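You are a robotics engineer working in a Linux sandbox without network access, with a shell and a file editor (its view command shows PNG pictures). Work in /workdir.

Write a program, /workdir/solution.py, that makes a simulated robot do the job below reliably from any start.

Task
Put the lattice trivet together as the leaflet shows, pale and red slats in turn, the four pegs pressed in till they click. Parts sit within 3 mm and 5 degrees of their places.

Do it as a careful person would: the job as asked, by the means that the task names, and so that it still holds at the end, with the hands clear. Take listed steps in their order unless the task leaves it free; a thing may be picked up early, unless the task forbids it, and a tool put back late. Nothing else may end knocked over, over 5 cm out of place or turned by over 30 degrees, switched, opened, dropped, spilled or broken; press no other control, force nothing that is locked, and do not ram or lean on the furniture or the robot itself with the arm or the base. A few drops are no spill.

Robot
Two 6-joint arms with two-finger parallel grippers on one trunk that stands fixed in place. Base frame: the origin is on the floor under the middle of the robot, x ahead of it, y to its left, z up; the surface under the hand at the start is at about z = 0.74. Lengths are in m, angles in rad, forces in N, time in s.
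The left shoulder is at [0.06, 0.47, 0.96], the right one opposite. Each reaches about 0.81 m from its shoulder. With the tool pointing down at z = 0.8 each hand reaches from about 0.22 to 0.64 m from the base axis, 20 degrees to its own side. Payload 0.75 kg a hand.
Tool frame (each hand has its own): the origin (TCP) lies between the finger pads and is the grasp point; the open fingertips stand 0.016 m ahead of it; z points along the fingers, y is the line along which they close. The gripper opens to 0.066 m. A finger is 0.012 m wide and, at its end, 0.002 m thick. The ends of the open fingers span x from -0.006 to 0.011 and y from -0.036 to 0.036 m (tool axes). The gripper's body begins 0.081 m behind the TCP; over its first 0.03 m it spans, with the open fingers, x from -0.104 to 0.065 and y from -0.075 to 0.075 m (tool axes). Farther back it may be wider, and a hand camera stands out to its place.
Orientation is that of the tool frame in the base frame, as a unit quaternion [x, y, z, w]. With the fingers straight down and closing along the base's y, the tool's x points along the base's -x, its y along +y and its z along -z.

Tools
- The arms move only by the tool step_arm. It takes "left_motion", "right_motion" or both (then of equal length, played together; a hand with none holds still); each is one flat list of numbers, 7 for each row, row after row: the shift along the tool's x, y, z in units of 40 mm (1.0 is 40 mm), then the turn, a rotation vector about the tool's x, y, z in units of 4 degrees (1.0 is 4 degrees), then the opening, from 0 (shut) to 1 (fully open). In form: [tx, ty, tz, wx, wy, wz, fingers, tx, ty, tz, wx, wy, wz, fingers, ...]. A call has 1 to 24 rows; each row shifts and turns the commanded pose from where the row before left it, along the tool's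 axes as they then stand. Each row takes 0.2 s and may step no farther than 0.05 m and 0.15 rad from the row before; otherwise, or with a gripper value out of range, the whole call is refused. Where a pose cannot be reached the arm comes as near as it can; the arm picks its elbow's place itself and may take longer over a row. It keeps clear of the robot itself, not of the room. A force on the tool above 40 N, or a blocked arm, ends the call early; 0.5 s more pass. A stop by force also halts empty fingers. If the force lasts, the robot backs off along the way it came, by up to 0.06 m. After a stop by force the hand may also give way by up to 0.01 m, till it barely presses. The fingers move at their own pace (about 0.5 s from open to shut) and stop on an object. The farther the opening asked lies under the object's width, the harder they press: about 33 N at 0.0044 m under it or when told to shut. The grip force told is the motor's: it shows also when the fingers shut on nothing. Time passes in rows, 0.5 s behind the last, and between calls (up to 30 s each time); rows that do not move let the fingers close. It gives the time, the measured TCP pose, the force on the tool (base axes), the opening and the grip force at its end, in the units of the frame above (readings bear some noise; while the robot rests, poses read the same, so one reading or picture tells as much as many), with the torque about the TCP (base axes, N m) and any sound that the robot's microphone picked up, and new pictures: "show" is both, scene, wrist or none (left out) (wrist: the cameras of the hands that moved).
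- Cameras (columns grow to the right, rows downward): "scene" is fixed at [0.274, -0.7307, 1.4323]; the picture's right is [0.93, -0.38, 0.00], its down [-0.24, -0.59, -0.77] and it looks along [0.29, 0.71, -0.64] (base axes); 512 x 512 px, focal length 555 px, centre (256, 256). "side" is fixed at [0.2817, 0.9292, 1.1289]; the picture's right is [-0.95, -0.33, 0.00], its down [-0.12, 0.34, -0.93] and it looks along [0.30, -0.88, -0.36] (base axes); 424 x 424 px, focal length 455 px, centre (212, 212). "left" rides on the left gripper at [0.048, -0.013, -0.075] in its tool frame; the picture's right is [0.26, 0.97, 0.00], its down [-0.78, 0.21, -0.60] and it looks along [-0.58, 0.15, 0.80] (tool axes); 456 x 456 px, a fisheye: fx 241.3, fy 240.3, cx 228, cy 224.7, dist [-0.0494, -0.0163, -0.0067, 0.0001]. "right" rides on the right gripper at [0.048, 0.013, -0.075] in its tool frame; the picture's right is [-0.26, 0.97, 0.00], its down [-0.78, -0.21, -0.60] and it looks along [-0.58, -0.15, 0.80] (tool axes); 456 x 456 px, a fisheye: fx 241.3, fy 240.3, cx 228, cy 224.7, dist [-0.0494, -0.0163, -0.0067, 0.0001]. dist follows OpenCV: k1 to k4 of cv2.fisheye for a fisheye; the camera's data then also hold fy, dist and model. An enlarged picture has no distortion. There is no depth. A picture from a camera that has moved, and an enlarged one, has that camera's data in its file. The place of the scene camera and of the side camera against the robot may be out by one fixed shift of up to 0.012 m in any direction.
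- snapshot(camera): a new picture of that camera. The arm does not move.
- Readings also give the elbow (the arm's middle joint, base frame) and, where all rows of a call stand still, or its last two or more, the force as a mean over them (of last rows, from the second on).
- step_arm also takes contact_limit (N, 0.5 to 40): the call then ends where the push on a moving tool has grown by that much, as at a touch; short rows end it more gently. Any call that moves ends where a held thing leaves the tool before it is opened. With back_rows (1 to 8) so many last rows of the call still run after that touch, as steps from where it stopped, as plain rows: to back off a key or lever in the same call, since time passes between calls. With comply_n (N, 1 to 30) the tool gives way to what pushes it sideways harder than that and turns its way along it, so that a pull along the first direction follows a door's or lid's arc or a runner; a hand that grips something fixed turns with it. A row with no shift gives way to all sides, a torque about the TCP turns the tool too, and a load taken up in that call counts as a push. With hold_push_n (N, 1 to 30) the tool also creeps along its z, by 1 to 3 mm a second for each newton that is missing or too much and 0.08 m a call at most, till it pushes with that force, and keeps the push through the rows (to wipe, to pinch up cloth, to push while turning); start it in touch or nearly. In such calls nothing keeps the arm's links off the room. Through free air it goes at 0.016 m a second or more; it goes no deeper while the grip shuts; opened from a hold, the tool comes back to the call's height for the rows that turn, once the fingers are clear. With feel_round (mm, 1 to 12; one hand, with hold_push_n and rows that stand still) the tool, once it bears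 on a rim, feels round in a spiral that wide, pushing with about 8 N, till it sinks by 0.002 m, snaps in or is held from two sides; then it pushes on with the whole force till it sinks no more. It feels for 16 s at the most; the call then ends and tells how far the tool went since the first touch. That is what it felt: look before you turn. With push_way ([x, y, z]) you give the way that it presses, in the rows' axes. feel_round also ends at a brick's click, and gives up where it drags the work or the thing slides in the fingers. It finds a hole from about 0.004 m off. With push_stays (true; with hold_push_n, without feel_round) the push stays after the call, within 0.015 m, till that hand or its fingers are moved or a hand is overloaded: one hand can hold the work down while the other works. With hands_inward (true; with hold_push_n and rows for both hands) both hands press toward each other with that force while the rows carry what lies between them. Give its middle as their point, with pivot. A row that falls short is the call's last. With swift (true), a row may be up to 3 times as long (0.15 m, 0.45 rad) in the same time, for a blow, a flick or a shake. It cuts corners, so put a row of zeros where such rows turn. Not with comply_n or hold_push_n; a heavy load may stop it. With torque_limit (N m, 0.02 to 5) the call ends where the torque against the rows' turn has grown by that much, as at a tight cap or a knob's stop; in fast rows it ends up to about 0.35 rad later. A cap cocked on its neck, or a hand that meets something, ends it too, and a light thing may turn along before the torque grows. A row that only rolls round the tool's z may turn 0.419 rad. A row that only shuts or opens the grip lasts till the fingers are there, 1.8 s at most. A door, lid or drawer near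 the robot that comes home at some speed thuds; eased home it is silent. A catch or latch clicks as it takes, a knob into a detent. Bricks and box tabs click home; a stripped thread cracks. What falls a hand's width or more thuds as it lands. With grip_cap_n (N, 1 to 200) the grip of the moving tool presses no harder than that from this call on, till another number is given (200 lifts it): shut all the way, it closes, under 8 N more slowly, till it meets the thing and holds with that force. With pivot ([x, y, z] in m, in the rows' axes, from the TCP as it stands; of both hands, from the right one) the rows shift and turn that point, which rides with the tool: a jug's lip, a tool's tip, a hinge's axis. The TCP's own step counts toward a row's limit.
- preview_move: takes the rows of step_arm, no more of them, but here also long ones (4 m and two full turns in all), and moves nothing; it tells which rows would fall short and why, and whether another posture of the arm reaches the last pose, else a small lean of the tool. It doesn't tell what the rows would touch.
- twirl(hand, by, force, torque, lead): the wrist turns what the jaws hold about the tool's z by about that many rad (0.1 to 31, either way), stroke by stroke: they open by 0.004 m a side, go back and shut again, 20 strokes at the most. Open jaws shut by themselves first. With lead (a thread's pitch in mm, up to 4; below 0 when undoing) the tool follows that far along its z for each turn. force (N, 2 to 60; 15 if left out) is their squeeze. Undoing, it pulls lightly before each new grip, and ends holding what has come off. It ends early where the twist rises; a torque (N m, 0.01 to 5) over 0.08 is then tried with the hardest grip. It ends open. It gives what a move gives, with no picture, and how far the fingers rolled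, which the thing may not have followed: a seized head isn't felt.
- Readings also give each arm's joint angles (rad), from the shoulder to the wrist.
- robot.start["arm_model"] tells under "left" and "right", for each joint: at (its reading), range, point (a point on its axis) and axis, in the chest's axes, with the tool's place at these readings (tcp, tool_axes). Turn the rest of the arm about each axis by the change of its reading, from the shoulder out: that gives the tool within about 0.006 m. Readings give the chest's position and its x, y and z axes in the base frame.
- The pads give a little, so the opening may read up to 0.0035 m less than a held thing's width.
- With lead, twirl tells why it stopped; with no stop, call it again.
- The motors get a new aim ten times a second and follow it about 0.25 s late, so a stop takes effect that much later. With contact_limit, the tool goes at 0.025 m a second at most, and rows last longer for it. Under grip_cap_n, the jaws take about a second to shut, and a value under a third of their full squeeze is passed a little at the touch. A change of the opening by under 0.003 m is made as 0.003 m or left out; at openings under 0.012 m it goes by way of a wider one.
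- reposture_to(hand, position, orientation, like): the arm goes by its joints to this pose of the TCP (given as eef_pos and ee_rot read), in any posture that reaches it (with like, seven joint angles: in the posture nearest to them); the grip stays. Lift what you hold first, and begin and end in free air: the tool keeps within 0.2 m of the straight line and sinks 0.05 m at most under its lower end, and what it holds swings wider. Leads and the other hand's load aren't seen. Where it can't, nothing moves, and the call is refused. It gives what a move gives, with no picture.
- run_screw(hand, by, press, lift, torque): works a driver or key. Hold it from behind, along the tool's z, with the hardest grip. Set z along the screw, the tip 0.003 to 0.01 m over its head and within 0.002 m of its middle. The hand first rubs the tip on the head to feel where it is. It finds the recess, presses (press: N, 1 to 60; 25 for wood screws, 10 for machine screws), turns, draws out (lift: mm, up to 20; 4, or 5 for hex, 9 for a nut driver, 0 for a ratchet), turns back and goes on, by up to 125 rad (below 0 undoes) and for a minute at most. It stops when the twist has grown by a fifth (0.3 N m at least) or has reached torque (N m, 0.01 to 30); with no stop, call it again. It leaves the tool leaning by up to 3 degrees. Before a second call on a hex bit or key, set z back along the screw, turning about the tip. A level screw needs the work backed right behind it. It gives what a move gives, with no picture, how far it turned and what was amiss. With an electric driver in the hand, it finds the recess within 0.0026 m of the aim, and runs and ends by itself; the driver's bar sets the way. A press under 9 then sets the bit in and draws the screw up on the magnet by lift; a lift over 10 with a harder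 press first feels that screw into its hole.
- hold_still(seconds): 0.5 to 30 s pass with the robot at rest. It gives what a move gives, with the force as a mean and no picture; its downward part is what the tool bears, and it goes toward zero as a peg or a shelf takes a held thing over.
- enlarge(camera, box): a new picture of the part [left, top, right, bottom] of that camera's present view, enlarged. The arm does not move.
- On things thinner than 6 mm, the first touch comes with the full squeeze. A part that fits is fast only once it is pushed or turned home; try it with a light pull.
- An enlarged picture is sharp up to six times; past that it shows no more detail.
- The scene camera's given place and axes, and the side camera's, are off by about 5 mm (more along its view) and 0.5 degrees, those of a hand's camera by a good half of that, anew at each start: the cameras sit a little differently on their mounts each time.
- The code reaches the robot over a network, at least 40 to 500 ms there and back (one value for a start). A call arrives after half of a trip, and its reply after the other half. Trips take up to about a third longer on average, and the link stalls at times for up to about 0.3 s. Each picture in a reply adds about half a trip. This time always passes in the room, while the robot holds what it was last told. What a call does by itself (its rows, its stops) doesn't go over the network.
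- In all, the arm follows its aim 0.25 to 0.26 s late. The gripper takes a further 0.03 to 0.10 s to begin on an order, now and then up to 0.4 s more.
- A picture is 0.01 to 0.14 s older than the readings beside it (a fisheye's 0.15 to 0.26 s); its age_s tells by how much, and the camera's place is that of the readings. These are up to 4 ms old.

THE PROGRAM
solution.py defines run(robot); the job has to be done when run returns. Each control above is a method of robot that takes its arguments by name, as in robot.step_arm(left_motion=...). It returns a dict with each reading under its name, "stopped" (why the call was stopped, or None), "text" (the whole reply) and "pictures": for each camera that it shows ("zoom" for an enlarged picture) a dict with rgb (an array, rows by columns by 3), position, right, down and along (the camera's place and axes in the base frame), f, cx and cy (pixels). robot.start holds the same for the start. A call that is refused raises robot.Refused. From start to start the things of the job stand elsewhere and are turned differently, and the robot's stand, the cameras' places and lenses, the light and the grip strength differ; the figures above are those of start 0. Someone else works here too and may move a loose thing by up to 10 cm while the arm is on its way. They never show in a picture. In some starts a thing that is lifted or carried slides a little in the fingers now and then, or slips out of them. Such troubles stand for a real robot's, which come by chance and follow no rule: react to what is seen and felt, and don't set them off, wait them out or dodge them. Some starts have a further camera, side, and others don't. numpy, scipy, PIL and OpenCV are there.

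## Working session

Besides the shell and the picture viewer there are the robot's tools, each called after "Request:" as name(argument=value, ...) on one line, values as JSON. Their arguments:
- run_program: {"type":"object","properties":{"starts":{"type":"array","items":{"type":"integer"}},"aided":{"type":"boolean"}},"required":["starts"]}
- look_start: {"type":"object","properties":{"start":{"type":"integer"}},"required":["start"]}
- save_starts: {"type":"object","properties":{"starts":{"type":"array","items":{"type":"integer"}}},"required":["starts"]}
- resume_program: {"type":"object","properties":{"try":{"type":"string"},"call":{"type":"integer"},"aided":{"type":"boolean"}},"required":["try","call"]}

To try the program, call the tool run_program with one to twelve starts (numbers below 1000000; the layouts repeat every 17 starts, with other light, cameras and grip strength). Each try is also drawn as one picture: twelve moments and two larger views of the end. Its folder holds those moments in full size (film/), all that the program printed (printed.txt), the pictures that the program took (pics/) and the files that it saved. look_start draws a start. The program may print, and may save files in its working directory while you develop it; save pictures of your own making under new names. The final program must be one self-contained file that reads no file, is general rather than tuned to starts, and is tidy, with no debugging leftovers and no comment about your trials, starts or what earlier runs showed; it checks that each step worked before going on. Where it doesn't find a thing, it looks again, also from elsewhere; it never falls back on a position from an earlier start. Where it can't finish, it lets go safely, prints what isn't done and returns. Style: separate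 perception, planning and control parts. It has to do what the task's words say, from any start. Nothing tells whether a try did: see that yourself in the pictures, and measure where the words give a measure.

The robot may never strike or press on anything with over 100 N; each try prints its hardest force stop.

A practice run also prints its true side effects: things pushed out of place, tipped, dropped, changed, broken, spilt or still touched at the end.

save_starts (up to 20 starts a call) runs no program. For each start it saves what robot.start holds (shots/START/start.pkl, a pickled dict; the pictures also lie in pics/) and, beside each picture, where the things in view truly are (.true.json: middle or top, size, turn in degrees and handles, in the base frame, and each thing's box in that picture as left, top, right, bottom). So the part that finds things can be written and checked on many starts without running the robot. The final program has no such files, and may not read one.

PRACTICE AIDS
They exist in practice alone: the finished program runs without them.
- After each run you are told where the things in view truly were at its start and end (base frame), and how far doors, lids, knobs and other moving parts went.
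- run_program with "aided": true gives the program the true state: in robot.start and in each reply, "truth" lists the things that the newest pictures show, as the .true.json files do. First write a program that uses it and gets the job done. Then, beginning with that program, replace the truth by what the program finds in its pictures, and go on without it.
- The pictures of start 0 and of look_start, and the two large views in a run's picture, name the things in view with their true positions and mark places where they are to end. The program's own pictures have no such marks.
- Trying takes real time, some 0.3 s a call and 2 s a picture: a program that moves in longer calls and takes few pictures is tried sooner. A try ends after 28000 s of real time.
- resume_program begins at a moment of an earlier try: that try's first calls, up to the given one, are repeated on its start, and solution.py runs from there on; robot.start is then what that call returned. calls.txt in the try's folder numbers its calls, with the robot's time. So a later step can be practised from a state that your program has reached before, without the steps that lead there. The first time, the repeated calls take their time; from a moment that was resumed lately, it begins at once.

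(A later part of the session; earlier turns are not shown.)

```bash
cd /workdir; cat src/p6_skills.py
```

```text
# =============================================================================
# Control: moving about and looking
# =============================================================================

class Observer:
    """Moves both arms about freely, and keeps the scene up to date with their cameras."""

    def __init__(self, robot):
        self.link, self.scene = Link(robot), Scene()
        self.arms = [Arm(self.link, side) for side in ("left", "right")]
        self.random = np.random.default_rng(0)
        self.sightings, self.stay = [], 0

    def other(self, arm):
        return self.arms[arm is self.arms[0]]

    def nearest_first(self, spot):
        return sorted(self.arms, key=lambda arm: (bool(arm.load), norm(arm.kinematics.shoulder - spot)))

    def travel(self, arm, joints):
        things = self.scene.things() + self.other(arm).bulk
        arm.reset_trim()
        if not arm.follow(plan_route(arm, joints, things), pace=0.03 if arm.load else 0.045):
            raise Trouble(f"the {arm.side} arm was stopped on its way: {self.link.reply['stopped']}")

    def rest(self, arm):
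        if np.abs(arm.joints - rest_posture(arm)).max() > 0.1:
            self.travel(arm, rest_posture(arm))

    def hover(self, arm, tool):
        """Takes the tool to a pose in free air, with the other arm out of the way."""
        self.rest(self.other(arm))
        self.travel(arm, arm.kinematics.joints(tool))
        arm.reposture(arm.command)

    def view(self, arm, points, distance, side=Z):
        """A picture of the points in a list, which is empty where the arm can't take one."""
        joints = plan_view(arm, points, self.scene.things(), distance, side)
        if joints is None:
            return []
        self.hover(arm, arm.kinematics.tool(joints))
        return [arm.picture(calibrated=arm.table_colour is not None)]

    def two_views(self, points, distance, slant=0.55):
        """Pictures of the points from either side of the nearest free arm."""
        arm = self.nearest_first(points.mean(0))[0]
        home = np.angle(as_complex(arm.kinematics.shoulder - points.mean(0)))
        bearings = home + np.array([-1, 1]) * self.random.uniform(0.7, 1.3)
        return [picture for bearing in bearings for picture in self.view(arm, points, distance, view_side(bearing, slant))]

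    def watch(self, arm, spot):
        """Has the other arm look at a spot under an arm's hand from the side; tells whether it can."""
        helper = self.other(arm)
        across = unit(arm.tool[:3, 1] * [1, 1, 0])
        side = unit(across * np.sign(across @ (helper.kinematics.shoulder - spot)) + 0.6 * Z)
        for distance in (0.26, 0.36, 0.46):
            joints = plan_view(helper, square(spot, 0.05), self.scene.things() + arm.bulk, distance, side, arm.bulk[:2])
            if joints is not None:
                self.travel(helper, joints)
                return True
        return False

    def locate_frame(self):
        """Looks for the frame where it was, and then all over the table."""
        scene = self.scene
        spots = [[x, y, TABLE] for y in (0, 0.2, -0.2, 0.4, -0.4) for x in (0.5, 0.36)]
        for spot in np.array(([scene.frame.position] * 2 if scene.frame else []) + spots):
            side = view_side(self.random.uniform(0, 2 * np.pi), 0.2)
            for picture in self.view(self.nearest_first(spot)[0], square(spot, 0.17), 0.3, side):
                frame = find_frame(picture, yaw_of(scene.frame.pose) if scene.frame else 0, scene.fitted)
                note('locate', frame and (frame.position * 1000, yaw_of(frame.pose) / DEG, frame.match), picture=picture, things=[frame] if frame else [])
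                if frame:
                    scene.frame = Thing(FRAME, frame.pose)
                    return
        raise Trouble("the frame is not in sight")

    def calibrate(self, views):
        """Looks at the empty frame from many sides, till both arms' kinematics agree about it."""
        scene = self.scene
        for _ in range(4):
            pictures = {arm: [] for arm in self.arms}
            for arm, distance in itertools.product(self.arms, np.resize([0.25, 0.17, 0.2, 0.28], views)):
                side = view_side(2.4 * len(self.sightings) + self.random.uniform(-0.3, 0.3), 0.5)
                for picture in self.view(arm, apply(scene.frame.pose, FRAME.edges[::12, :3]), distance, side):
                    pictures[arm].append(picture)
                    frame = find_frame(picture, yaw_of(scene.frame.pose), ())
                    if frame:
                        scene.frame.pose = frame.pose
                        self.sightings.append(Sighting(picture, frame, self.stay))
            for arm in self.arms:
                if arm.table_colour is None and len(pictures[arm]) > 2:
                    arm.mount = locate_camera(arm, pictures[arm])
            if self.sightings:
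                scene.frame.pose, trust = calibrate(self.arms, self.sightings)
                self.stay = self.sightings[-1].stay
                note('calibrated', (trust * 10).astype(int), [s.stay for s in self.sightings], scene.frame.position * 1000, yaw_of(scene.frame.pose) / DEG)
                if min(trust @ [seen.arm is arm for seen in self.sightings] for arm in self.arms) > 3.3:
                    for arm in self.arms:
                        if arm.table_colour is None:
                            arm.table_colour = table_colour(pictures[arm], scene.frame)
                    return
            self.locate_frame()
        raise Trouble("the hand cameras do not agree about the frame")

    def overview(self, spread):
        """Pictures of the whole table; spread varies where they are taken from."""
        pictures = []
        for arm in self.arms:
            for x, y in ((0.30, 0.14), (0.46, 0.14), (0.66, 0.16), (0.70, 0.40), (0.56, 0.32), (0.42, 0.42)):
                spot = np.array([x, -arm.kinematics.sign * y, TABLE]) + spread * self.random.uniform(-0.04, 0.04, 3) * [1, 1, 0]
                side = view_side(self.random.uniform(0, 2 * np.pi), 0.3 * spread)
                pictures += self.view(arm, square(spot, 0.12), 0.28 - 0.04 * spread, side)
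        return pictures

    def survey(self, shapes=KINDS):
        """Looks over the table for the parts of these shapes that are missing, and at first for the fixtures."""
        scene, first = self.scene, self.scene.table is None
        pictures = self.overview(0 if first else 1)
        note('survey', pictures=pictures)
        if first:
            scene.table, scene.fixtures = find_fixtures(pictures)
        scene.loose += find_parts(pictures, scene, shapes)
        note('found', [(f.shape.name[:3], *(f.position * 1000).astype(int).tolist(), int(np.arccos(f.pose[2, 2]) / DEG), round(float(merit(f)), 2)) for f in scene.loose])

    def search(self, spot, radius, shape):
        """Looks at a place from two sides, and finds the loose parts of a shape there anew."""
        scene, spot = self.scene, np.r_[spot[:2], TABLE + 0.02]
        reach = radius + shape.size[0] / 2
        pictures = self.two_views(square(spot, 0.7 * reach), min(0.11 + 0.8 * reach, 0.28))
        scene.loose = [part for part in scene.loose
                       if part.shape is not shape or norm((part.position - spot)[:2]) > 0.6 * radius]
        found = find_parts(pictures, scene, [shape], norm(map_points(spot[2]) - spot) < reach + 0.015)
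        for picture in pictures:
            note('search', spot * 1000, radius, [(f.shape.name, (f.position * 1000).round(), int(np.arccos(f.pose[2, 2]) / DEG), round(float(f.score), 2), round(float(f.match), 2)) for f in found], picture=picture, things=found)
        for part in found:
            part.inspected = radius < 0.07
        scene.loose += found

    def check_load(self, arm):
        """Measures how the part sits in the fingers; gives the picture."""
        picture = arm.picture()
        seen = fit_held(picture, arm.held)
        note('load', seen.match, seen.seen, twist_of(inverse(arm.tool) @ seen.pose @ inverse(arm.load.pose)) * 1000, arm.gap, picture=picture, things=[seen])
        if seen.shape is PEG:
            close_up = arm.close_up(seen.points)
            seen = fit_held_closely(close_up, [arm.held, seen])
            note('closely', seen.match, seen.seen, twist_of(inverse(arm.tool) @ seen.pose @ inverse(arm.load.pose)) * 1000, picture=close_up, things=[seen])
        if seen.match > 0.4:
            arm.load.pose = inverse(arm.tool) @ seen.pose
        return picture

    def hover_at_frame(self, arm, tool):
        """Hovers at a pose in the frame's frame, and measures from there the load and the frame's place."""
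        scene = self.scene
        for first in (True, False):
            before = scene.frame.pose
            self.hover(arm, before @ tool)
            picture = self.check_load(arm) if arm.load else arm.picture()
            seen = track_trivet(picture, before, scene.fitted, [arm.held] if arm.load else [])
            note('frame', seen.match, seen.seen, twist_of(inverse(before) @ seen.pose) * 1000, picture=picture, things=[seen])
            if seen.match > FAIR_MATCH:
                scene.frame.pose = seen.pose
                return
            if first:
                self.locate_frame()
                if norm(twist_of(inverse(before) @ scene.frame.pose) * [0, 0, 0.15, 1, 1, 0]) > 0.02:
                    raise Trouble("the frame has been moved")

    def look_at_seat(self, step):
        """The part that lies in a step's place, in the frame's frame; None if none does in repeated looks."""
        scene, (shape, place) = self.scene, STEPS[step]
        where, others = scene.frame.pose @ place, [other for other in scene.fitted if other != step]
        around = scene.things(fitted=False) + [Thing(STEPS[other][0], scene.frame.pose @ STEPS[other][1]) for other in others]
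        pictures = []
        for slant in (0.9, 0.7) if shape is PEG else (0.55, 0.7):
            for picture in self.two_views(apply(where, shape.points), 0.1 + 0.45 * shape.size[0], slant):
                trivet = track_trivet(picture, scene.frame.pose, others, [Thing(shape, where)])
                note('align', trivet.match, trivet.seen, twist_of(inverse(scene.frame.pose) @ trivet.pose) * 1000)
                if trivet.match > FAIR_MATCH:
                    picture.align(trivet, scene.frame.pose)
                pictures.append(picture)
            seen = fit_seated(pictures, shape, where, around)
            for picture in pictures[-2:]:
                note('seat', step, seen.match, seen.seen, twist_of(inverse(where) @ seen.pose) * 1000, picture=picture, things=[seen])
            if seen.match > 0.35 and norm(seen.points - apply(where, shape.points)).max() < 0.0045:
                return Thing(shape, inverse(scene.frame.pose) @ seen.pose)
        return None


# =============================================================================
# Control: the hands' skills
# =============================================================================

HOVER = 0.045
TOUCH = 14


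class Worker(Observer):
    """What the hands can do with the parts; each skill checks its outcome and updates the scene."""

    def close_on(self, arm, tool, span, things):
        """Goes in along the fingers, as far open as there is room for, and grips."""
        plays = np.array([PICK_PLAY, 0.004, 0.005, 0.007, 0.009])
        room = [hand_clearance(tool, span + 2 * play, things, enough=0.002, floor=-np.inf) for play in plays]
        arm.opening = min((span + 2 * plays[room > room[0] - 0.0003].max()) / FULL_OPENING, 1)
        arm.line(tool @ shift(-0.030 * Z))
        arm.ease(tool @ shift(-0.018 * Z))
        arm.line(tool, SLOW, contact_limit=TOUCH)
        note('close_on', twist_of(inverse(tool) @ arm.tool) * 1000, self.link.reply['stopped'])
        if norm(arm.tool[:3, 3] - tool[:3, 3]) < 0.005:
            arm.grip(0)
            note('gap', arm.gap)
            if EMPTY_GAP < arm.gap < span + 0.005:
                return
        self.let_go(arm, span)
        raise Trouble("the fingers missed their hold")

    def let_go(self, arm, width):
        """Opens a little, draws back along the fingers, and opens fully."""
        arm.load = None
        arm.grip(width + 2 * RELEASE_PLAY + 0.002)
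        arm.line(arm.tool @ shift(-0.025 * Z))
        arm.opening = 1.0
        arm.line(shift(0.015 * Z) @ arm.tool @ shift(-0.025 * Z), still=2)

    def pick(self, pick):
        arm, part = pick.arm, pick.part
        self.hover(arm, shift(0.015 * Z) @ pick.tool @ shift(-HOVER * Z))
        things = self.scene.things(without=part)
        picture = arm.picture()
        seen = fit_resting(picture, part, things)
        note('pick', part.shape.name, seen.score, seen.match, seen.seen, twist_of(inverse(part.pose) @ seen.pose) * 1000, picture=picture, things=[seen])
        if merit(seen) < 0.25:
            raise Trouble(f"the {part.shape.name} is not where it was")
        if isinstance(part.shape, NotchedBar):
            turned = fit_resting(picture, Thing(part.shape, seen.pose @ spin(X, np.pi)), things)
            note('turned', merit(seen), merit(turned))
            if merit(turned) > merit(seen) + 0.03:
                raise Trouble(f"the {part.shape.name} lies the other way up")
        part.pose = seen.pose
        self.close_on(arm, pick.tool, pick.span, things)
        self.scene.loose.remove(part)
        arm.load = pick.load
        arm.line(shift(0.05 * Z) @ arm.tool)
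        self.check_load(arm)

    def set_down(self, arm):
        """Lays the load on a free spot; gives that spot."""
        tool = plan_set_down(arm, self.scene)
        self.hover(arm, shift(0.04 * Z) @ tool)
        arm.line(shift(0.012 * Z) @ tool)
        arm.line(tool, SLOW, contact_limit=8)
        self.scene.loose.append(arm.held)
        self.let_go(arm, arm.gap)
        return self.scene.loose[-1].position

    def hand_over(self, giver, steps):
        """Passes the load to the other hand, and gives that hand's arm."""
        taker, shape = self.other(giver), giver.load.shape
        onward = fitting_costs(self.arms, self.scene, steps)
        cost, give, take, width = plan_handover(giver, taker, giver.load, giver.gap, self.scene, onward)
        note('handover', cost, width)
        if give is None:
            raise Trouble(f"no way to hand the {shape.name} over")
        self.hover(giver, give)
        self.check_load(giver)
        self.travel(taker, taker.kinematics.joints(giver.held.pose @ take @ shift(-0.06 * Z)))
        taker.reposture(taker.command)
        picture, hand = taker.picture(), Thing(hand_for(giver.gap), giver.tool)
        seen = fit_edges([picture], giver.held, 12, (0.02,) * 3 + (0.003,) * 3, [hand])
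        note('offer', seen.score, seen.match, seen.seen, twist_of(inverse(giver.held.pose) @ seen.pose) * 1000, picture=picture, things=[seen])
        self.close_on(taker, (seen if seen.match > 0.4 else giver.held).pose @ take, width, [hand])
        taker.load = Thing(shape, inverse(take))
        self.let_go(giver, giver.gap)
        self.rest(giver)
        self.check_load(taker)
        return taker

    def enter_bar(self, arm, step, place, sway):
        """Works the held bar down into a place; tells whether it got there."""
        stages = plan_entry(arm, place, release_place(self.scene, step), sway)
        if arm.load.shape is END_BAR:
            arm.line(shift(0.02 * Z) @ stages[0][0])
        arm.ease(shift(0.007 * Z) @ stages[0][0])
        arm.ease(stages[0][0])
        note('entry', twist_of(inverse(stages[0][0]) @ arm.tool) * 1000, arm.force)
        for stage in stages:
            options = {"contact_limit": 8} if stage is stages[-1] else {}
            arm.follow(arm.kinematics.joints(stage), SLOW, **options)
            note('stage', (arm.tool - stage[-1])[:3, 3] * 1000, arm.force)
            if arm.tool[2, 3] - stage[-1, 2, 3] > 0.0045:
                return False
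        self.check_load(arm)
        misfit = (arm.held.points - apply(place, arm.load.shape.points))[:, 2]
        note('down', misfit.min() * 1000, misfit.max() * 1000)
        return misfit.max() < 0.007

    def aim_peg(self, arm, viewers, hole):
        """Brings the held peg plumb over a hole by sight; gives the peg's pose against the hole, or None."""
        peg = arm.held.pose
        arm.ease(plan_upright(arm.tool, peg, hole + 0.014 * Z))
        grasp = arm.load.pose
        for _ in range(4):
            arm.settle(plan_upright(arm.tool, arm.tool @ grasp, hole + 0.006 * Z))
            points = np.vstack([arm.held.points, square(hole, 0.012)])
            peg = find_peg_over_hole([viewer.close_up(points) for viewer in viewers], arm.held, hole, arm.bulk[0])
            if peg is None:
                return None
            grasp = inverse(arm.tool) @ peg
            note('aim', (tip_of(peg) - hole) * 1000, peg[:2, 2] / DEG, (tip_of(peg) - tip_of(arm.held.pose)) * 1000)
            if norm((tip_of(peg) - hole)[:2]) < 0.002 and norm(peg[:2, 2]) < 3 * DEG:
                break
        return peg

    def enter_peg(self, arm, step):
        """Lowers the held peg through the end bar into the frame's hole; tells whether it got there."""
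        hole, rest = self.scene.bar_hole(step)[1], tip_of(release_place(self.scene, step))
        viewers = [arm] + [self.other(arm)] * self.watch(arm, hole + 0.004 * Z)
        for _ in range(3):
            peg = self.aim_peg(arm, viewers, hole)
            if peg is None:
                break
            upright = plan_upright(arm.tool, peg, np.zeros(3))
            arm.settle(shift(hole + 0.003 * Z) @ upright)
            arm.line(shift(hole - 0.006 * Z) @ upright, SLOW)
            note('bar', ((arm.tool - upright)[:3, 3] - hole) * 1000, arm.force)
            for sway in (0, 0.0012, 0.0024) * int(arm.tool[2, 3] - upright[2, 3] < hole[2] - 0.003):
                ways = turn(np.outer(np.arange(5) * np.pi / 2, Z)) @ X * sway if sway else [0.007 * Z]
                arm.follow(arm.kinematics.joints(shift(rest - 0.001 * Z + np.vstack([ways, 0 * Z])) @ upright), SLOW)
                note('frame', sway, ((arm.tool - upright)[:3, 3] - rest) * 1000, arm.force)
                if arm.tool[2, 3] - upright[2, 3] < rest[2] + 0.003:
                    return True
            arm.line(shift((hole[2] + 0.02 + upright[2, 3] - arm.tool[2, 3]) * Z) @ arm.tool, 2 * SLOW)
            self.check_load(arm)
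        return False

    def fit(self, arm, steps):
        """Sets the load into the place of one of these steps, and gives that step."""
        scene, shape = self.scene, arm.load.shape
        for attempt in range(2 if shape is PEG else 5):
            cost, step, place = plan_fitting(arm, scene, steps)
            note('fit', shape.name, step, cost, arm.side, np.arccos(-(place @ inverse(arm.load.pose))[2, 2].clip(-1, 1)) / DEG)
            if not np.isfinite(cost):
                break
            place = inverse(scene.frame.pose) @ place
            aside = -0.04 * np.sign(place[0, 3]) * X * (shape is END_BAR)
            self.hover_at_frame(arm, shift(HOVER * Z + aside) @ place @ inverse(arm.load.pose))
            place, sway = scene.frame.pose @ place, 1 + 0.4 * attempt
            if self.enter_peg(arm, step) if shape is PEG else self.enter_bar(arm, step, place, sway):
                self.release(arm)
                scene.fitted[step] = Thing(*STEPS[step])
                return step
            arm.line(shift(0.03 * Z) @ arm.tool)
        raise Trouble(f"the {shape.name} does not go into its place")

    def release(self, arm):
        """Lets go of a fitted part; a runner, which went in tilted, is helped to drop."""
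        width = arm.gap
        if arm.load.shape is RUNNER:
            arm.load = None
            arm.grip(0.016)
            arm.follow(arm.kinematics.joints(arm.tool @ shift(np.outer([4, -4, 0], Y) * MM)), SLOW)
        self.let_go(arm, width)

    def press(self, step):
        """Pushes a peg down with the shut fingertips; tells whether it clicked, and how proud they stayed."""
        arm, press = plan_press(self.arms, self.scene, step)
        self.hover_at_frame(arm, shift(0.055 * Z) @ press)
        tool, arm.opening = self.scene.frame.pose @ press, 0.0
        note('press', arm.side, np.arccos(-tool[2, 2].clip(-1, 1)) / DEG)
        arm.line(shift(0.028 * Z) @ tool, still=3)
        arm.ease(shift(0.017 * Z) @ tool)
        arm.line(tool, SLOW, contact_limit=6)
        note('touch', (arm.tool - tool)[:3, 3] * 1000, arm.force)
        clicked = self.link.heard("snap")
        for force in range(6, 42, 3):
            seated = clicked
            done = arm.bear_down(tool, force)
            note('push', force, twist_of(inverse(tool) @ arm.tool)[:3] * 1000, (arm.tool - tool)[:3, 3] * 1000, arm.force)
            clicked, proud = clicked or self.link.heard("snap"), arm.tool[2, 3] - tool[2, 3]
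            if seated or not done or arm.force[2] > 33 or proud < -0.005:
                break
        arm.reset_trim()
        arm.line(shift(0.03 * Z) @ tool)
        arm.opening = 1.0
        arm.line(shift(0.055 * Z) @ tool, still=2)
        return clicked, proud

    def drag(self, arm, tools):
        """Grips the frame's wall at the first of these poses and pulls it through the others."""
        scene, before = self.scene, self.scene.frame.pose
        self.hover_at_frame(arm, inverse(before) @ shift(0.015 * Z) @ tools[0] @ shift(-HOVER * Z))
        tools = scene.frame.pose @ inverse(before) @ tools
        self.close_on(arm, tools[0], 0.010, scene.things(without=scene.frame))
        grasp = inverse(scene.frame.pose) @ arm.tool
        arm.follow(arm.kinematics.joints(tools[1:]), pace=0.012)
        note('drag', twist_of(inverse(tools[-1]) @ arm.tool) * 1000, arm.force, self.link.reply['stopped'])
        scene.frame.pose = arm.tool @ inverse(grasp)
        self.stay += 1
        self.let_go(arm, 0.016)
        self.locate_frame()
```

```bash
cd /workdir; cat src/p4_plan.py
```

```text
# =============================================================================
# Planning: clearance, routes and views
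# =============================================================================

EASY_STRETCH, FULL_STRETCH = 0.555, 0.594
DOWN = spin(Y, np.pi)


@functools.lru_cache(None)
def hand_at(millimetres):
    return Hand(millimetres * MM)


def hand_for(gap):
    return hand_at(round(gap / MM))


def clearance(points, things, margins=0.0, enough=0.02, floor=TABLE):
    """How far each set of points stays from the table and the things, up to enough."""
    flat = points.reshape(-1, 3)
    gaps = flat[:, 2] - floor
    extents = [thing.extent + np.array([[-1], [1]]) * (enough + np.max(margins)) for thing in things]
    low = np.flatnonzero(flat[:, 2] < max((extent[1, 2] for extent in extents), default=0))
    x, y, z = np.ascontiguousarray(flat[low].T)
    for thing, ((x0, y0, _), (x1, y1, z1)) in zip(things, extents):
        near = low[(z < z1) & (x > x0) & (x < x1) & (y > y0) & (y < y1)]
        local = apply(inverse(thing.pose), flat[near])
        for box in thing.shape.boxes if len(near) else ():
            gaps[near] = np.minimum(gaps[near], box_distance(local, box))
    return np.minimum((gaps.reshape(points.shape[:-1]) - margins).min(-1), enough)


def hand_clearance(tools, gap, things, **options):
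    hand = hand_for(gap)
    return clearance(apply(tools, hand.points), things, hand.margins, **options)


def strain(arm, tools):
    """How hard it is for the arm to take up tool poses; infinite where it can't."""
    costs = np.full(tools.shape[:-2], np.inf)
    able = arm.kinematics.reaches(tools, FULL_STRETCH)
    joints = arm.kinematics.joints(tools[able])
    room = np.minimum(joints - JOINT_LOW, JOINT_HIGH - joints).min(-1)
    stretch = (arm.kinematics.stretch(tools[able]) - EASY_STRETCH) / (FULL_STRETCH - EASY_STRETCH)
    costs[able] = 2 * np.maximum(stretch, 0) ** 2 + 4 * np.maximum(0.25 - room, 0) + 0.1 * np.abs(joints[:, 3])
    return costs


def plan_route(arm, goal, things):
    """Joint postures that lead to a goal with the hand and its load clear of the things."""
    start, best = arm.joints, (-np.inf, None)
    for lift in (0, 0.1, 0.2, 0.35, 0.5):
        raised = np.array([0, -lift, 0, 0, 0, 0])
        path = np.array([start, start + raised, goal + raised, goal])
        tools = arm.kinematics.tool(np.vstack([np.linspace(a, b, n) for a, b, n in zip(path, path[1:], (5, 40, 5))]))
        room = hand_clearance(tools, arm.gap, things)
        if arm.load:
            room = np.minimum(room, clearance(apply(tools @ arm.load.pose, arm.load.shape.points), things))
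        spare = (room - min(0.018, room[0] - MM, room[-1] - MM)).min()
        best = max(best, (spare, path[1:] if lift else path[-1:]), key=lambda option: option[0])
        if spare >= 0:
            break
    if best[0] < -0.01:
        raise Trouble("no free way for the arm")
    return best[1]


def plan_view(arm, points, things, distance, side=Z, screens=()):
    """Joints from which the hand camera sees the points past the screens, as nearly as it can from one side."""
    centre = points.mean(0)
    yaw, lean, heading, aim = combinations(np.arange(18) * 20, (0, 15, 30, 45), np.arange(8) * 45, (5, 20, 35))
    turns = spin(Z, heading * DEG) @ spin(Y, lean * DEG) @ spin(Z, yaw * DEG) @ DOWN
    tools = shift(centre) @ turns @ shift(-arm.mount[:3, 3] - distance * turn(np.outer(-aim * DEG, Y)) @ Z)
    costs = strain(arm, tools)
    tools, costs = tools[costs < 2], costs[costs < 2]
    cameras, joints = tools @ arm.mount, arm.kinematics.joints(tools)
    free = arm.lens.open_pixels(arm.mount, FULL_OPENING, 6).astype(np.uint8)
    if len(tools):
        hidden = 1 - sample(free, arm.lens.project(apply(inverse(cameras), points)), cv2.INTER_NEAREST).mean(1)
        askew = np.arccos(np.clip(unit(cameras[:, :3, 3] - centre) @ side, -1, 1))
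        for screen in screens:
            back, grown = inverse(screen.pose), screen.shape.boxes + np.array([[-0.004], [0.004]])
            hidden += first_hit(apply(back, centre[None])[0], apply(back, cameras[:, :3, 3]), grown) < 1
        costs = 0.3 * costs + 4 * hidden + askew + 0.03 * np.abs(joints - arm.joints).sum(1)
    for batch in np.array_split(np.argsort(costs), 10):
        clear = batch[hand_clearance(tools[batch], FULL_OPENING, things) >= 0.02]
        if len(clear):
            return joints[clear[0]]
    return None


def view_side(bearing, slant):
    """The direction from what is looked at to the camera."""
    return turn(bearing * Z) @ turn(slant * Y) @ Z


def square(middle, half):
    return middle + half * box_points([[-1, -1, 0], [1, 1, 0]], 0.5)


def rest_posture(arm):
    sign = arm.kinematics.sign
    return arm.kinematics.joints(flat_pose(0.34, -sign * 0.54, 1.0, -sign * 0.25) @ DOWN)


# =============================================================================
# Planning: grasps
# =============================================================================

LENGTHWISE_COST = 3.0


class Grasps:
    """Tool poses in a shape's frame, the widths between the pads, and how poor each grasp is."""

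    def __init__(self, poses, widths, costs):
        self.poses, self.widths, self.costs = poses, np.broadcast_to(widths, costs.shape), costs


def pinch(lean, behind):
    """The tool pointing down at a lean, with the origin this far behind its fingertips."""
    return spin(Y, lean) @ DOWN @ shift(np.multiply.outer(behind, Z) - FINGERTIP)


def pinch_top(offset, top, depth, lean):
    """The tool leaning along x, with its lowest corner this deep under the top."""
    height = top - depth + 0.006 * np.cos(lean) + FINGERTIP_HALF_WIDTH * np.abs(np.sin(lean))
    return flat_pose(offset, 0, height, 0) @ pinch(lean, 0.006)


@functools.lru_cache(None)
def grasps_of(shape):
    if shape is PEG:
        lean, behind, on_shaft = combinations(np.arange(-180, 180, 6) * DEG, np.array([3, 5, 7]) * MM, (0, 1))
        poses = flat_pose(0, 0, -0.020 * on_shaft, 0) @ pinch(lean, behind)
        sound = (on_shaft == 0) | (np.abs(lean) > 55 * DEG)
        costs = 150 * (0.007 - behind) + 0.3 * on_shaft
        way, lean = combinations((-1, 1), np.arange(-54, 55, 12) * DEG)
        lengthwise = shift(-0.013 * Z) @ spin(Y, -PEG_LYING) @ spin(Z, way * np.pi / 2) @ pinch(lean, 0 * lean)
        return Grasps(np.vstack([poses[sound], lengthwise]),
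                      np.r_[np.where(on_shaft, 0.008, 0.018)[sound], np.full(len(lean), PEG.size[2])],
                      np.r_[costs[sound], np.full(len(lean), LENGTHWISE_COST)])
    face, lean, offset = combinations(np.arange(2 if shape is END_BAR else 4), np.arange(-48, 49, 6) * DEG, shape.teeth)
    height, width = shape.size[2 - face % 2], shape.size[1 + face % 2]
    poses = spin(X, face * np.pi / 2) @ pinch_top(offset, height / 2, np.minimum(height - 0.0025, 0.013), lean)
    return Grasps(poses, width, 1.2 * lean ** 2 + 5 * (offset / shape.size[0]) ** 2)


def grasp_costs(arm, tools, widths, things, play):
    """The cost of tool poses at which the fingers stand this far open on each side."""
    costs = np.where(tools[..., 2, 2] < -0.45, strain(arm, tools), np.inf)
    for width in np.unique(widths):
        able = np.isfinite(costs) & (widths == width)
        room = hand_clearance(tools[able], width + 2 * play, things, enough=0.005)
        costs[able] += np.where(room > 0.001, 100 * (0.005 - room), np.inf)
    return costs


# =============================================================================
# Planning: from where a part lies to its place
# =============================================================================

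PICK_PLAY, RELEASE_PLAY, HANDOVER_PLAY = 0.003, 0.002, 0.006
HANDOVER_COST, SET_DOWN_COST = 2.5, 9.0
MEETING_SPOT = np.array([0.36, 0, 0.89])


def release_place(scene, step):
    """Where the hand lets go of a step's part: pegs are pressed the last of their way."""
    shape, place = STEPS[step]
    return scene.frame.pose @ shift(0.009 * Z * (shape is PEG)) @ place


def fitting_options(arm, scene, steps, poses, widths):
    """For each step and way round: the part's pose, and the cost of each grasp there."""
    places = np.array([release_place(scene, step) @ STEPS[step][0].symmetries for step in steps])
    return places, grasp_costs(arm, places[:, :, None] @ poses, widths, scene.things(), RELEASE_PLAY)


def fitting_costs(arms, scene, steps):
    """For each arm, the cost of fitting the part of one of these steps with each grasp."""
    grasps = grasps_of(STEPS[steps[0]][0])
    return {arm: fitting_options(arm, scene, steps, grasps.poses, grasps.widths)[1].min((0, 1)) for arm in arms}


def plan_fitting(arm, scene, steps):
    """The cost, the step and the pose for the part in the hand."""
    places, costs = fitting_options(arm, scene, steps, inverse(arm.load.pose)[None], arm.gap)
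    best = np.unravel_index(np.argmin(costs), costs.shape)[:2]
    return costs.min(), steps[best[0]], places[best]


# How a part is worked into its seat: its pitch, and stages of offsets in mm along it, across it and up.
SLAT_ENTRY = (0, [[(0, 0, 20), (0, 0, 17), (1, 1, 15), (-1, -1, 13), (1, -1, 11), (-1, 1, 9)],
                  [(1, 1, 7), (-1, -1, 5), (1, -1, 3.5), (0, 0, 2)]])
ENTRIES = {
    RUNNER: (2.2 * DEG, [[(2.5, 0, 29), (2.5, 0, 25), (2.5, 1.5, 23.5), (2.5, -1.5, 21.5), (2.5, 0, 20), (-3, 0, 18),
                          (-3, 0, 15)], [(-3, 1.5, 13.5), (-3, -1.5, 11.5), (-1, 0, 10)]]),
    PALE_SLAT: SLAT_ENTRY,
    RED_SLAT: SLAT_ENTRY,
    END_BAR: (0, [[(0, 0, 4), (0, 0, 2)]]),
}


def plan_entry(arm, place, upright, sway):
    """Stages of tool poses that work the load into a place; upright is that place with its z up."""
    pitch, stages = ENTRIES[arm.load.shape]
    basis = upright @ spin(Z, np.pi * ((inverse(upright) @ shift(arm.kinematics.shoulder))[0, 3] > 0))
    tool = spin(Y, -pitch) @ inverse(basis) @ place @ inverse(arm.load.pose)
    return [basis @ shift(np.multiply(stage, [sway, sway, 1]) * MM) @ tool for stage in stages + [[(0, 0, 0)]]]


def plan_upright(tool, peg, tips):
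    """Tool poses that stand a peg, now at a pose in the tool at another, upright with its tip at these spots."""
    tilt = np.cross(peg[:3, 2], Z)
    return shift(tips) @ pose(turn(tilt * (norm(tilt) > 1.5 * DEG))) @ shift(-tip_of(peg)) @ tool


def plan_press(arms, scene, step):
    """The arm, and the pose in the frame's frame, in which its shut fingertips lie on a seated peg."""
    heading, lean, roll = combinations(np.arange(24) * 15 * DEG, np.arange(0, 56, 5) * DEG, np.arange(12) * 30 * DEG)
    top = STEPS[step][1] @ shift(PEG.bounds[1, 2] * Z)
    presses = top @ spin(Z, heading) @ spin(Y, lean) @ DOWN @ spin(Z, roll) @ shift(-FINGERTIP)
    tips = apply(presses, finger_corners(0, FINGERTIP[2:]).reshape(-1, 3))
    presses = shift(np.outer(top[2, 3] - tips[..., 2].min(1), Z)) @ presses
    things = [thing for thing in scene.things() if norm(thing.position - (scene.frame.pose @ top)[:3, 3]) > 0.02]
    options = []
    for arm in arms:
        tools = scene.frame.pose @ presses
        costs = strain(arm, tools) + 2 * lean ** 2 + 0.02 * np.abs(arm.kinematics.joints(tools) - arm.joints).sum(1)
        best = np.argsort(costs)[:600]
        clear = np.minimum(*[hand_clearance(shift(rise * Z) @ tools[best], gap, things)
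                             for rise, gap in ((0, 0), (0.04, FULL_OPENING))]) > 0.004
        options += [(costs[i], arm, presses[i]) for i in best[clear][:1] if np.isfinite(costs[i])]
    if not options:
        raise Trouble("no way to press the peg")
    return min(options, key=lambda option: option[0])[1:]


def meeting_tools(arm):
    """Poses in which an arm can hold a part out to the other one."""
    heading, lean, roll = combinations(np.arange(-60, 61, 20), np.arange(15, 91, 15), np.arange(18) * 20)
    turns = spin(Z, (heading + 90 * arm.kinematics.sign) * DEG) @ spin(Y, -lean * DEG) @ DOWN @ spin(Z, roll * DEG)
    tools = np.vstack([shift(MEETING_SPOT + rise * Z) @ turns for rise in (-0.03, 0.04)])
    costs = strain(arm, tools) + 3 * (tools[:, 2, 3] - MEETING_SPOT[2])
    return tools[costs < 0.6], costs[costs < 0.6]


def plan_handover(giver, taker, load, width, scene, onward, twice=True):
    """The cost from here on, the giver's pose, and the taker's grasp and its width."""
    shape, grasps = load.shape, grasps_of(load.shape)
    takes = (shape.symmetries[::1 + (shape is PEG), None] @ grasps.poses).reshape(-1, 4, 4)
    kinds = np.arange(len(takes)) % len(grasps.poses)
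    later = np.minimum(onward[taker], onward[giver].min() + HANDOVER_COST if twice else np.inf)
    costs = (grasps.costs + later)[kinds]
    costs[((load.pose @ takes)[:, 2, 2] > 0.3) | (np.maximum(width, grasps.widths[kinds]) > 0.03)] = np.inf
    for gap in np.unique(grasps.widths):
        able = np.isfinite(costs) & (grasps.widths[kinds] == gap)
        room = hand_clearance(load.pose @ takes[able], gap + 2 * HANDOVER_PLAY, [Thing(hand_for(width + 0.01), pose())],
                              enough=0.012, floor=-np.inf)
        costs[able] += np.where(room > 0.003, 60 * (0.012 - room), np.inf)
    best = np.argsort(costs)[:min(150, np.isfinite(costs).sum())]
    gives, efforts = meeting_tools(giver)
    things = scene.things()
    clear = np.minimum(hand_clearance(gives, width, things), clearance(apply(gives @ load.pose, shape.points), things))
    gives, efforts = gives[clear > 0.018], efforts[clear > 0.018]
    tools = (gives @ load.pose)[:, None] @ takes[best]
    facing = taker.kinematics.sign * tools[..., 1, 2] > 0.25
    totals = np.where(facing, costs[best] + efforts[:, None], np.inf)
    totals[facing] += np.maximum(strain(taker, tools[facing]), strain(taker, tools[facing] @ shift(-0.06 * Z)))
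    for _ in range(min(8, totals.size)):
        give, take = np.unravel_index(np.argmin(totals), totals.shape)
        cost, kind = totals[give, take], kinds[best[take]]
        if not np.isfinite(cost):
            break
        if hand_clearance(tools[give, take][None], FULL_OPENING, things)[0] < 0.015:
            totals[give, take] = np.inf
            continue
        if later[kind] < onward[taker][kind]:
            held = Thing(shape, inverse(takes[best[take]]))
            cost += plan_handover(taker, giver, held, grasps.widths[kind], scene, onward, False)[0] - later[kind]
        if np.isfinite(cost):
            return cost + HANDOVER_COST, gives[give], takes[best[take]], grasps.widths[kind]
        totals[:, kinds[best] == kind] = np.inf
    return np.inf, None, None, None


class Pick:
    """An arm's grasp of a part. The part squares up to the hold as the fingers shut from their span."""

    def __init__(self, arm, part, kind, approach, span, cost):
        grasps = grasps_of(part.shape)
        self.arm, self.part, self.kind, self.approach, self.span, self.cost = arm, part, kind, approach, span, cost
        self.load, self.width = Thing(part.shape, inverse(grasps.poses[kind])), grasps.widths[kind]

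    @property
    def tool(self):
        return self.part.pose @ self.approach


def picks_of(arm, part, things):
    """The best way to take a part with each of its grasps; askew ones are for parts far away."""
    shape, grasps = part.shape, grasps_of(part.shape)
    sunk = ground(part.points, [thing for thing in things if thing.shape is BOARD]) - part.points[:, 2]
    where = shift(sunk[sunk < 0.005].max(initial=0) * Z) @ part.pose
    slants = [(roll, 0) for roll in ((0,) if shape is PEG else (0, -8, 8, -16, 16, -24, 24))]
    if norm((part.position - arm.kinematics.shoulder)[:2]) > EASY_STRETCH:
        slants += [(0, skew) for skew in (-14, 14, -28, 28, -40, 40)]
    picks = {}
    for roll, skew in np.array(slants) * DEG:
        squared = where @ spin(X, roll) @ shape.symmetries[:, None] @ grasps.poses
        pads = shift((squared @ shift(FINGERTIP - 0.005 * Z))[..., :3, 3])
        swing = pads @ spin(Z, skew) @ inverse(pads)
        tools = swing @ squared
        spans = np.minimum(grasps.widths / np.cos(skew) + 0.025 * np.abs(np.tan(skew)), FULL_OPENING - 2 * PICK_PLAY)
        costs = grasp_costs(arm, tools, spans, things, PICK_PLAY) + grasps.costs
        costs += 12 * abs(roll) + 4 * abs(skew) + 4 * tools[..., 2, 1] ** 2
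        if skew:
            reach = np.abs(grasps.poses[:, :3] @ np.r_[FINGERTIP, 1])[:, 0] + grasps.widths / 2 * np.abs(np.tan(skew))
            costs[:, grasps.widths > 0.03 if shape is PEG else reach > shape.size[0] / 2 - 0.007] = np.inf
        able = np.isfinite(costs)
        if skew and able.any():
            swept = apply(swing[able] @ where, shape.points)
            costs[able] += 2 * (clearance(swept, [thing for thing in things if thing.shape is not BOARD], floor=0) < 0.002)
        for kind in np.flatnonzero(able.any(0)):
            way = np.argmin(costs[:, kind])
            if kind not in picks or costs[way, kind] < picks[kind].cost:
                picks[kind] = Pick(arm, part, kind, inverse(where) @ tools[way, kind], spans[kind], costs[way, kind])
    return list(picks.values())


def plan_pick(arms, scene, steps, failed):
    """The pick that leads best to one of these steps: directly, by the other hand or by setting down; or None."""
    shape, onward = STEPS[steps[0]][0], fitting_costs(arms, scene, steps)
    picks = [pick for arm in arms for part in scene.loose if part.shape is shape
             for pick in picks_of(arm, part, scene.things(without=part))]
    if not picks:
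        return None
    for pick, tool in itertools.product(picks, failed):
        miss = twist_of(inverse(tool) @ pick.tool)
        pick.cost += 2 * (norm(miss[3:]) < 0.02 and norm(miss[:3]) < 0.3)
    totals = {pick: pick.cost + min(onward[pick.arm][pick.kind], SET_DOWN_COST) for pick in picks}
    tried = set()
    for pick in sorted(picks, key=lambda pick: pick.cost):
        hold = inverse(pick.load.pose)
        family = (pick.arm, pick.width, tuple(np.round(hold[:3, 2] * 1.5)), round(hold[0, 3] / 0.03))
        if pick.cost + HANDOVER_COST + 0.3 < min(totals.values()) and family not in tried and len(tried) < 8:
            tried.add(family)
            taker = arms[pick.arm is arms[0]]
            later = plan_handover(pick.arm, taker, pick.load, pick.width, scene, onward)[0]
            totals[pick] = min(totals[pick], pick.cost + later)
    return min(totals, key=totals.get)


def plan_set_down(arm, scene):
    """A tool pose that lays the load on a free and level spot in easy reach."""
    shape, sign = arm.load.shape, arm.kinematics.sign
    rests = spin(Y, PEG_LYING) @ shape.symmetries if shape is PEG else spin(X, np.arange(4) * np.pi / 2)
    tool = min(rests @ inverse(arm.load.pose), key=lambda tool: tool[2, 2] + abs(tool[2, 1]))
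    if tool[2, 2] > -0.6 or abs(tool[2, 1]) > 0.3:
        tool = DOWN @ shift(-arm.load.position)
    points = apply(tool @ arm.load.pose, shape.points)
    x, y, yaw = combinations(np.arange(0.24, 0.61, 0.02), -sign * np.arange(0, 0.5, 0.02), np.arange(24) * 15 * DEG)
    under = apply(flat_pose(x, y, 0, yaw), box_points([points.min(0) * [1, 1, 0], points.max(0) * [1, 1, 0]], 0.02))
    room = room_at(room_map(scene.table, [thing for thing in scene.things() if thing.shape is not BOARD]), as_complex(under))
    heights = ground(under, scene.fixtures)
    free = (room.min(1) > 0.012) & (np.ptp(heights, axis=1) < MM)
    lowest = min(points[:, 2].min() - 0.0015, hand_clearance(tool[None], arm.gap + 0.008, [], floor=0)[0] - 0.0015)
    tools = flat_pose(x, y, heights[:, 0] - lowest, yaw)[free] @ tool
    away = as_complex(tools[:, :3, 3] - arm.kinematics.shoulder)
    costs = grasp_costs(arm, tools, arm.gap, scene.things(), 0) + 15 * np.maximum(0.07 - room[free].min(1), 0)
    costs += 3 * np.abs(np.abs(away) - 0.42) + 0.5 * np.abs(np.sin(yaw[free] - np.angle(away)))
    if not np.isfinite(costs).any():
        raise Trouble(f"no room to set the {shape.name} down")
    return tools[np.argmin(costs)]


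# =============================================================================
# Planning: dragging the frame into both arms' reach
# =============================================================================
# Places on the table are complex numbers here, headings complex numbers of length one.

STROKE_STEP, STROKE_COST = 0.012, 0.6
FRICTION_RADIUS = 0.13
WALL_GRIPS = np.array([complex(x, y) for x in np.linspace(-0.1, 0.1, 7) for y in (-0.080, 0.080)])


def as_complex(points):
    return points[..., 0] + 1j * points[..., 1]


def lean_strain(arm, spots, axes, leans):
    """A quick guess of the cost to work at spots with the hand leaning along axes."""
    home = as_complex(arm.kinematics.shoulder) - spots
    along = np.abs(home if axes is None else (home * axes.conj()).real)
    costs = []
    for lean in np.array(leans) * DEG:
        back, drop = HAND * np.sin(lean), HAND * (1 - np.cos(lean))
        stretch = np.sqrt(np.abs(home) ** 2 - 2 * back * along + back ** 2 + drop ** 2)
        over = np.maximum(stretch - EASY_STRETCH, 0) / (FULL_STRETCH - EASY_STRETCH)
        costs.append(2 * over * np.minimum(over, 1) + 1.2 * lean ** 2)
    return np.min(costs, 0)


def awkwardness(arms, spots, headings, steps):
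    """How hard these steps are with the frame at these spots and headings."""
    total = 0
    for shape, place in steps:
        axes, leans = (None, (0, 25, 42)) if shape is PEG else (headings * as_complex(place[:3, 0]), (6, 20, 34))
        places = spots + headings * as_complex(place[:3, 3])
        costs = [lean_strain(arm, places, axes, leans) for arm in arms]
        by_hand = {"runner": (0, 1.5), "end bar": (0, 0), "peg": (0, 0)}.get(shape.name, (1.5, 0))
        total = total + np.minimum(costs[0] + by_hand[0], costs[1] + by_hand[1])
        total = total + 15 * np.maximum(TRUNK.extent[1, 0] + 0.075 - places.real, 0) * (shape is PEG)
    return total


def room_map(table, things):
    """How far each cell of the map lies from the things and the table's edge."""
    return cv2.distanceTransform(np.uint8(table & ~footprints(things)), cv2.DIST_L2, 5) * MAP_CELL


def room_at(room, spots):
    cells = (spots - complex(*MAP_CORNER)) / MAP_CELL + (0.5 + 0.5j)
    return room[np.clip(cells.real.astype(int), 0, MAP_SHAPE[0] - 1), np.clip(cells.imag.astype(int), 0, MAP_SHAPE[1] - 1)]


def strokes_from(arms, spot, heading, room):
    """Every straight pull at the frame's wall that is free: its grip, its way and its effort."""
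    outline = np.unique(as_complex(box_points(FRAME.bounds, 0.02)))
    outline = outline[(np.abs(outline.real) > 0.144) | (np.abs(outline.imag) > 0.084)]
    least = min(0.008, room_at(room, spot + heading * outline).min())
    grips, pulls = combinations(WALL_GRIPS, STROKE_STEP * np.exp(1j * np.arange(24) * 15 * DEG))
    headings = np.full((len(grips), 1), heading)
    for _ in range(16):
        swing = ((headings[:, -1] * grips).conj() * pulls).imag / (FRICTION_RADIUS ** 2 + np.abs(grips) ** 2)
        headings = np.c_[headings, headings[:, -1] * np.exp(1j * swing)]
    hands = (spot + heading * grips)[:, None] + np.outer(pulls, np.arange(17))
    spots = hands - headings * grips[:, None]
    efforts = np.min([np.maximum.accumulate(lean_strain(arm, hands, headings, (0, 15, 30)), 1) for arm in arms], 0)
    gaps = room_at(room, spots[..., None] + headings[..., None] * outline).min(-1)
    free = np.logical_and.accumulate((gaps >= least) & (efforts < 1.6), 1)
    stroke, length = np.nonzero(free[:, 2:])
    length += 2
    efforts = 0.3 * efforts[stroke, length] + 40 * np.maximum(0.02 - gaps[stroke, length], 0) ** 1.2
    ways = [(grips[i], spots[i, :n + 1], headings[i, :n + 1]) for i, n in zip(stroke, length)]
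    return ways, spots[stroke, length], headings[stroke, length], efforts


def plan_drags(arms, place, steps, room):
    """Series of up to three strokes with what they cost, best first; one is to leave the frame be."""
    spot, heading = as_complex(place[:3, 3]), as_complex(place[:3, 0])
    plans = [(awkwardness(arms, np.array([spot]), np.array([heading]), steps)[0], [])]
    beam = [(0, [], spot, heading)]
    for _ in range(3):
        grown = {}
        for spent, strokes, spot, heading in beam:
            ways, spots, headings, efforts = strokes_from(arms, spot, heading, room)
            costs = spent + STROKE_COST + efforts + awkwardness(arms, spots, headings, steps)
            for i in np.argsort(costs)[:400]:
                cell = (np.round(spots[i] / 0.02), round(np.angle(headings[i] ** 2) / (16 * DEG)))
                if costs[i] < grown.get(cell, [np.inf])[0]:
                    grown[cell] = (costs[i], spent + STROKE_COST + efforts[i], strokes + [ways[i]], spots[i], headings[i])
        best = sorted(grown.values(), key=lambda entry: entry[0])[:24]
        plans += [(entry[0], entry[2]) for entry in best]
        beam = [entry[1:] for entry in best]
    return sorted(plans, key=lambda plan: plan[0])


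def stroke_places(stroke):
    _, spots, headings = stroke
    return flat_pose(spots.real, spots.imag, TABLE + FRAME_HEIGHT, np.angle(headings))


def plan_stroke(arms, stroke, scene):
    """The arm and its tool poses for a stroke, or None."""
    places, grip = stroke_places(stroke), stroke[0]
    flips, leans = combinations((0, np.pi), np.arange(-36, 37, 6) * DEG)
    grasps = flat_pose(grip.real, grip.imag, 0, flips) @ pinch_top(0, 0, 0.015, leans)
    tools = places @ grasps[:, None]
    options = []
    for arm in arms:
        costs = grasp_costs(arm, tools, 0.010, scene.things(without=scene.frame, fitted=False), 0.003).max(1)
        costs += grasp_costs(arm, tools[:, 0], 0.010, scene.things(), 0.003) + leans ** 2
        costs[np.ptp(arm.kinematics.joints(tools), axis=1).max(1) > 2.5] = np.inf
        options.append((costs.min(), arm, tools[np.argmin(costs)]))
    cost, arm, tools = min(options, key=lambda option: option[0])
    return (arm, tools) if np.isfinite(cost) else None
```

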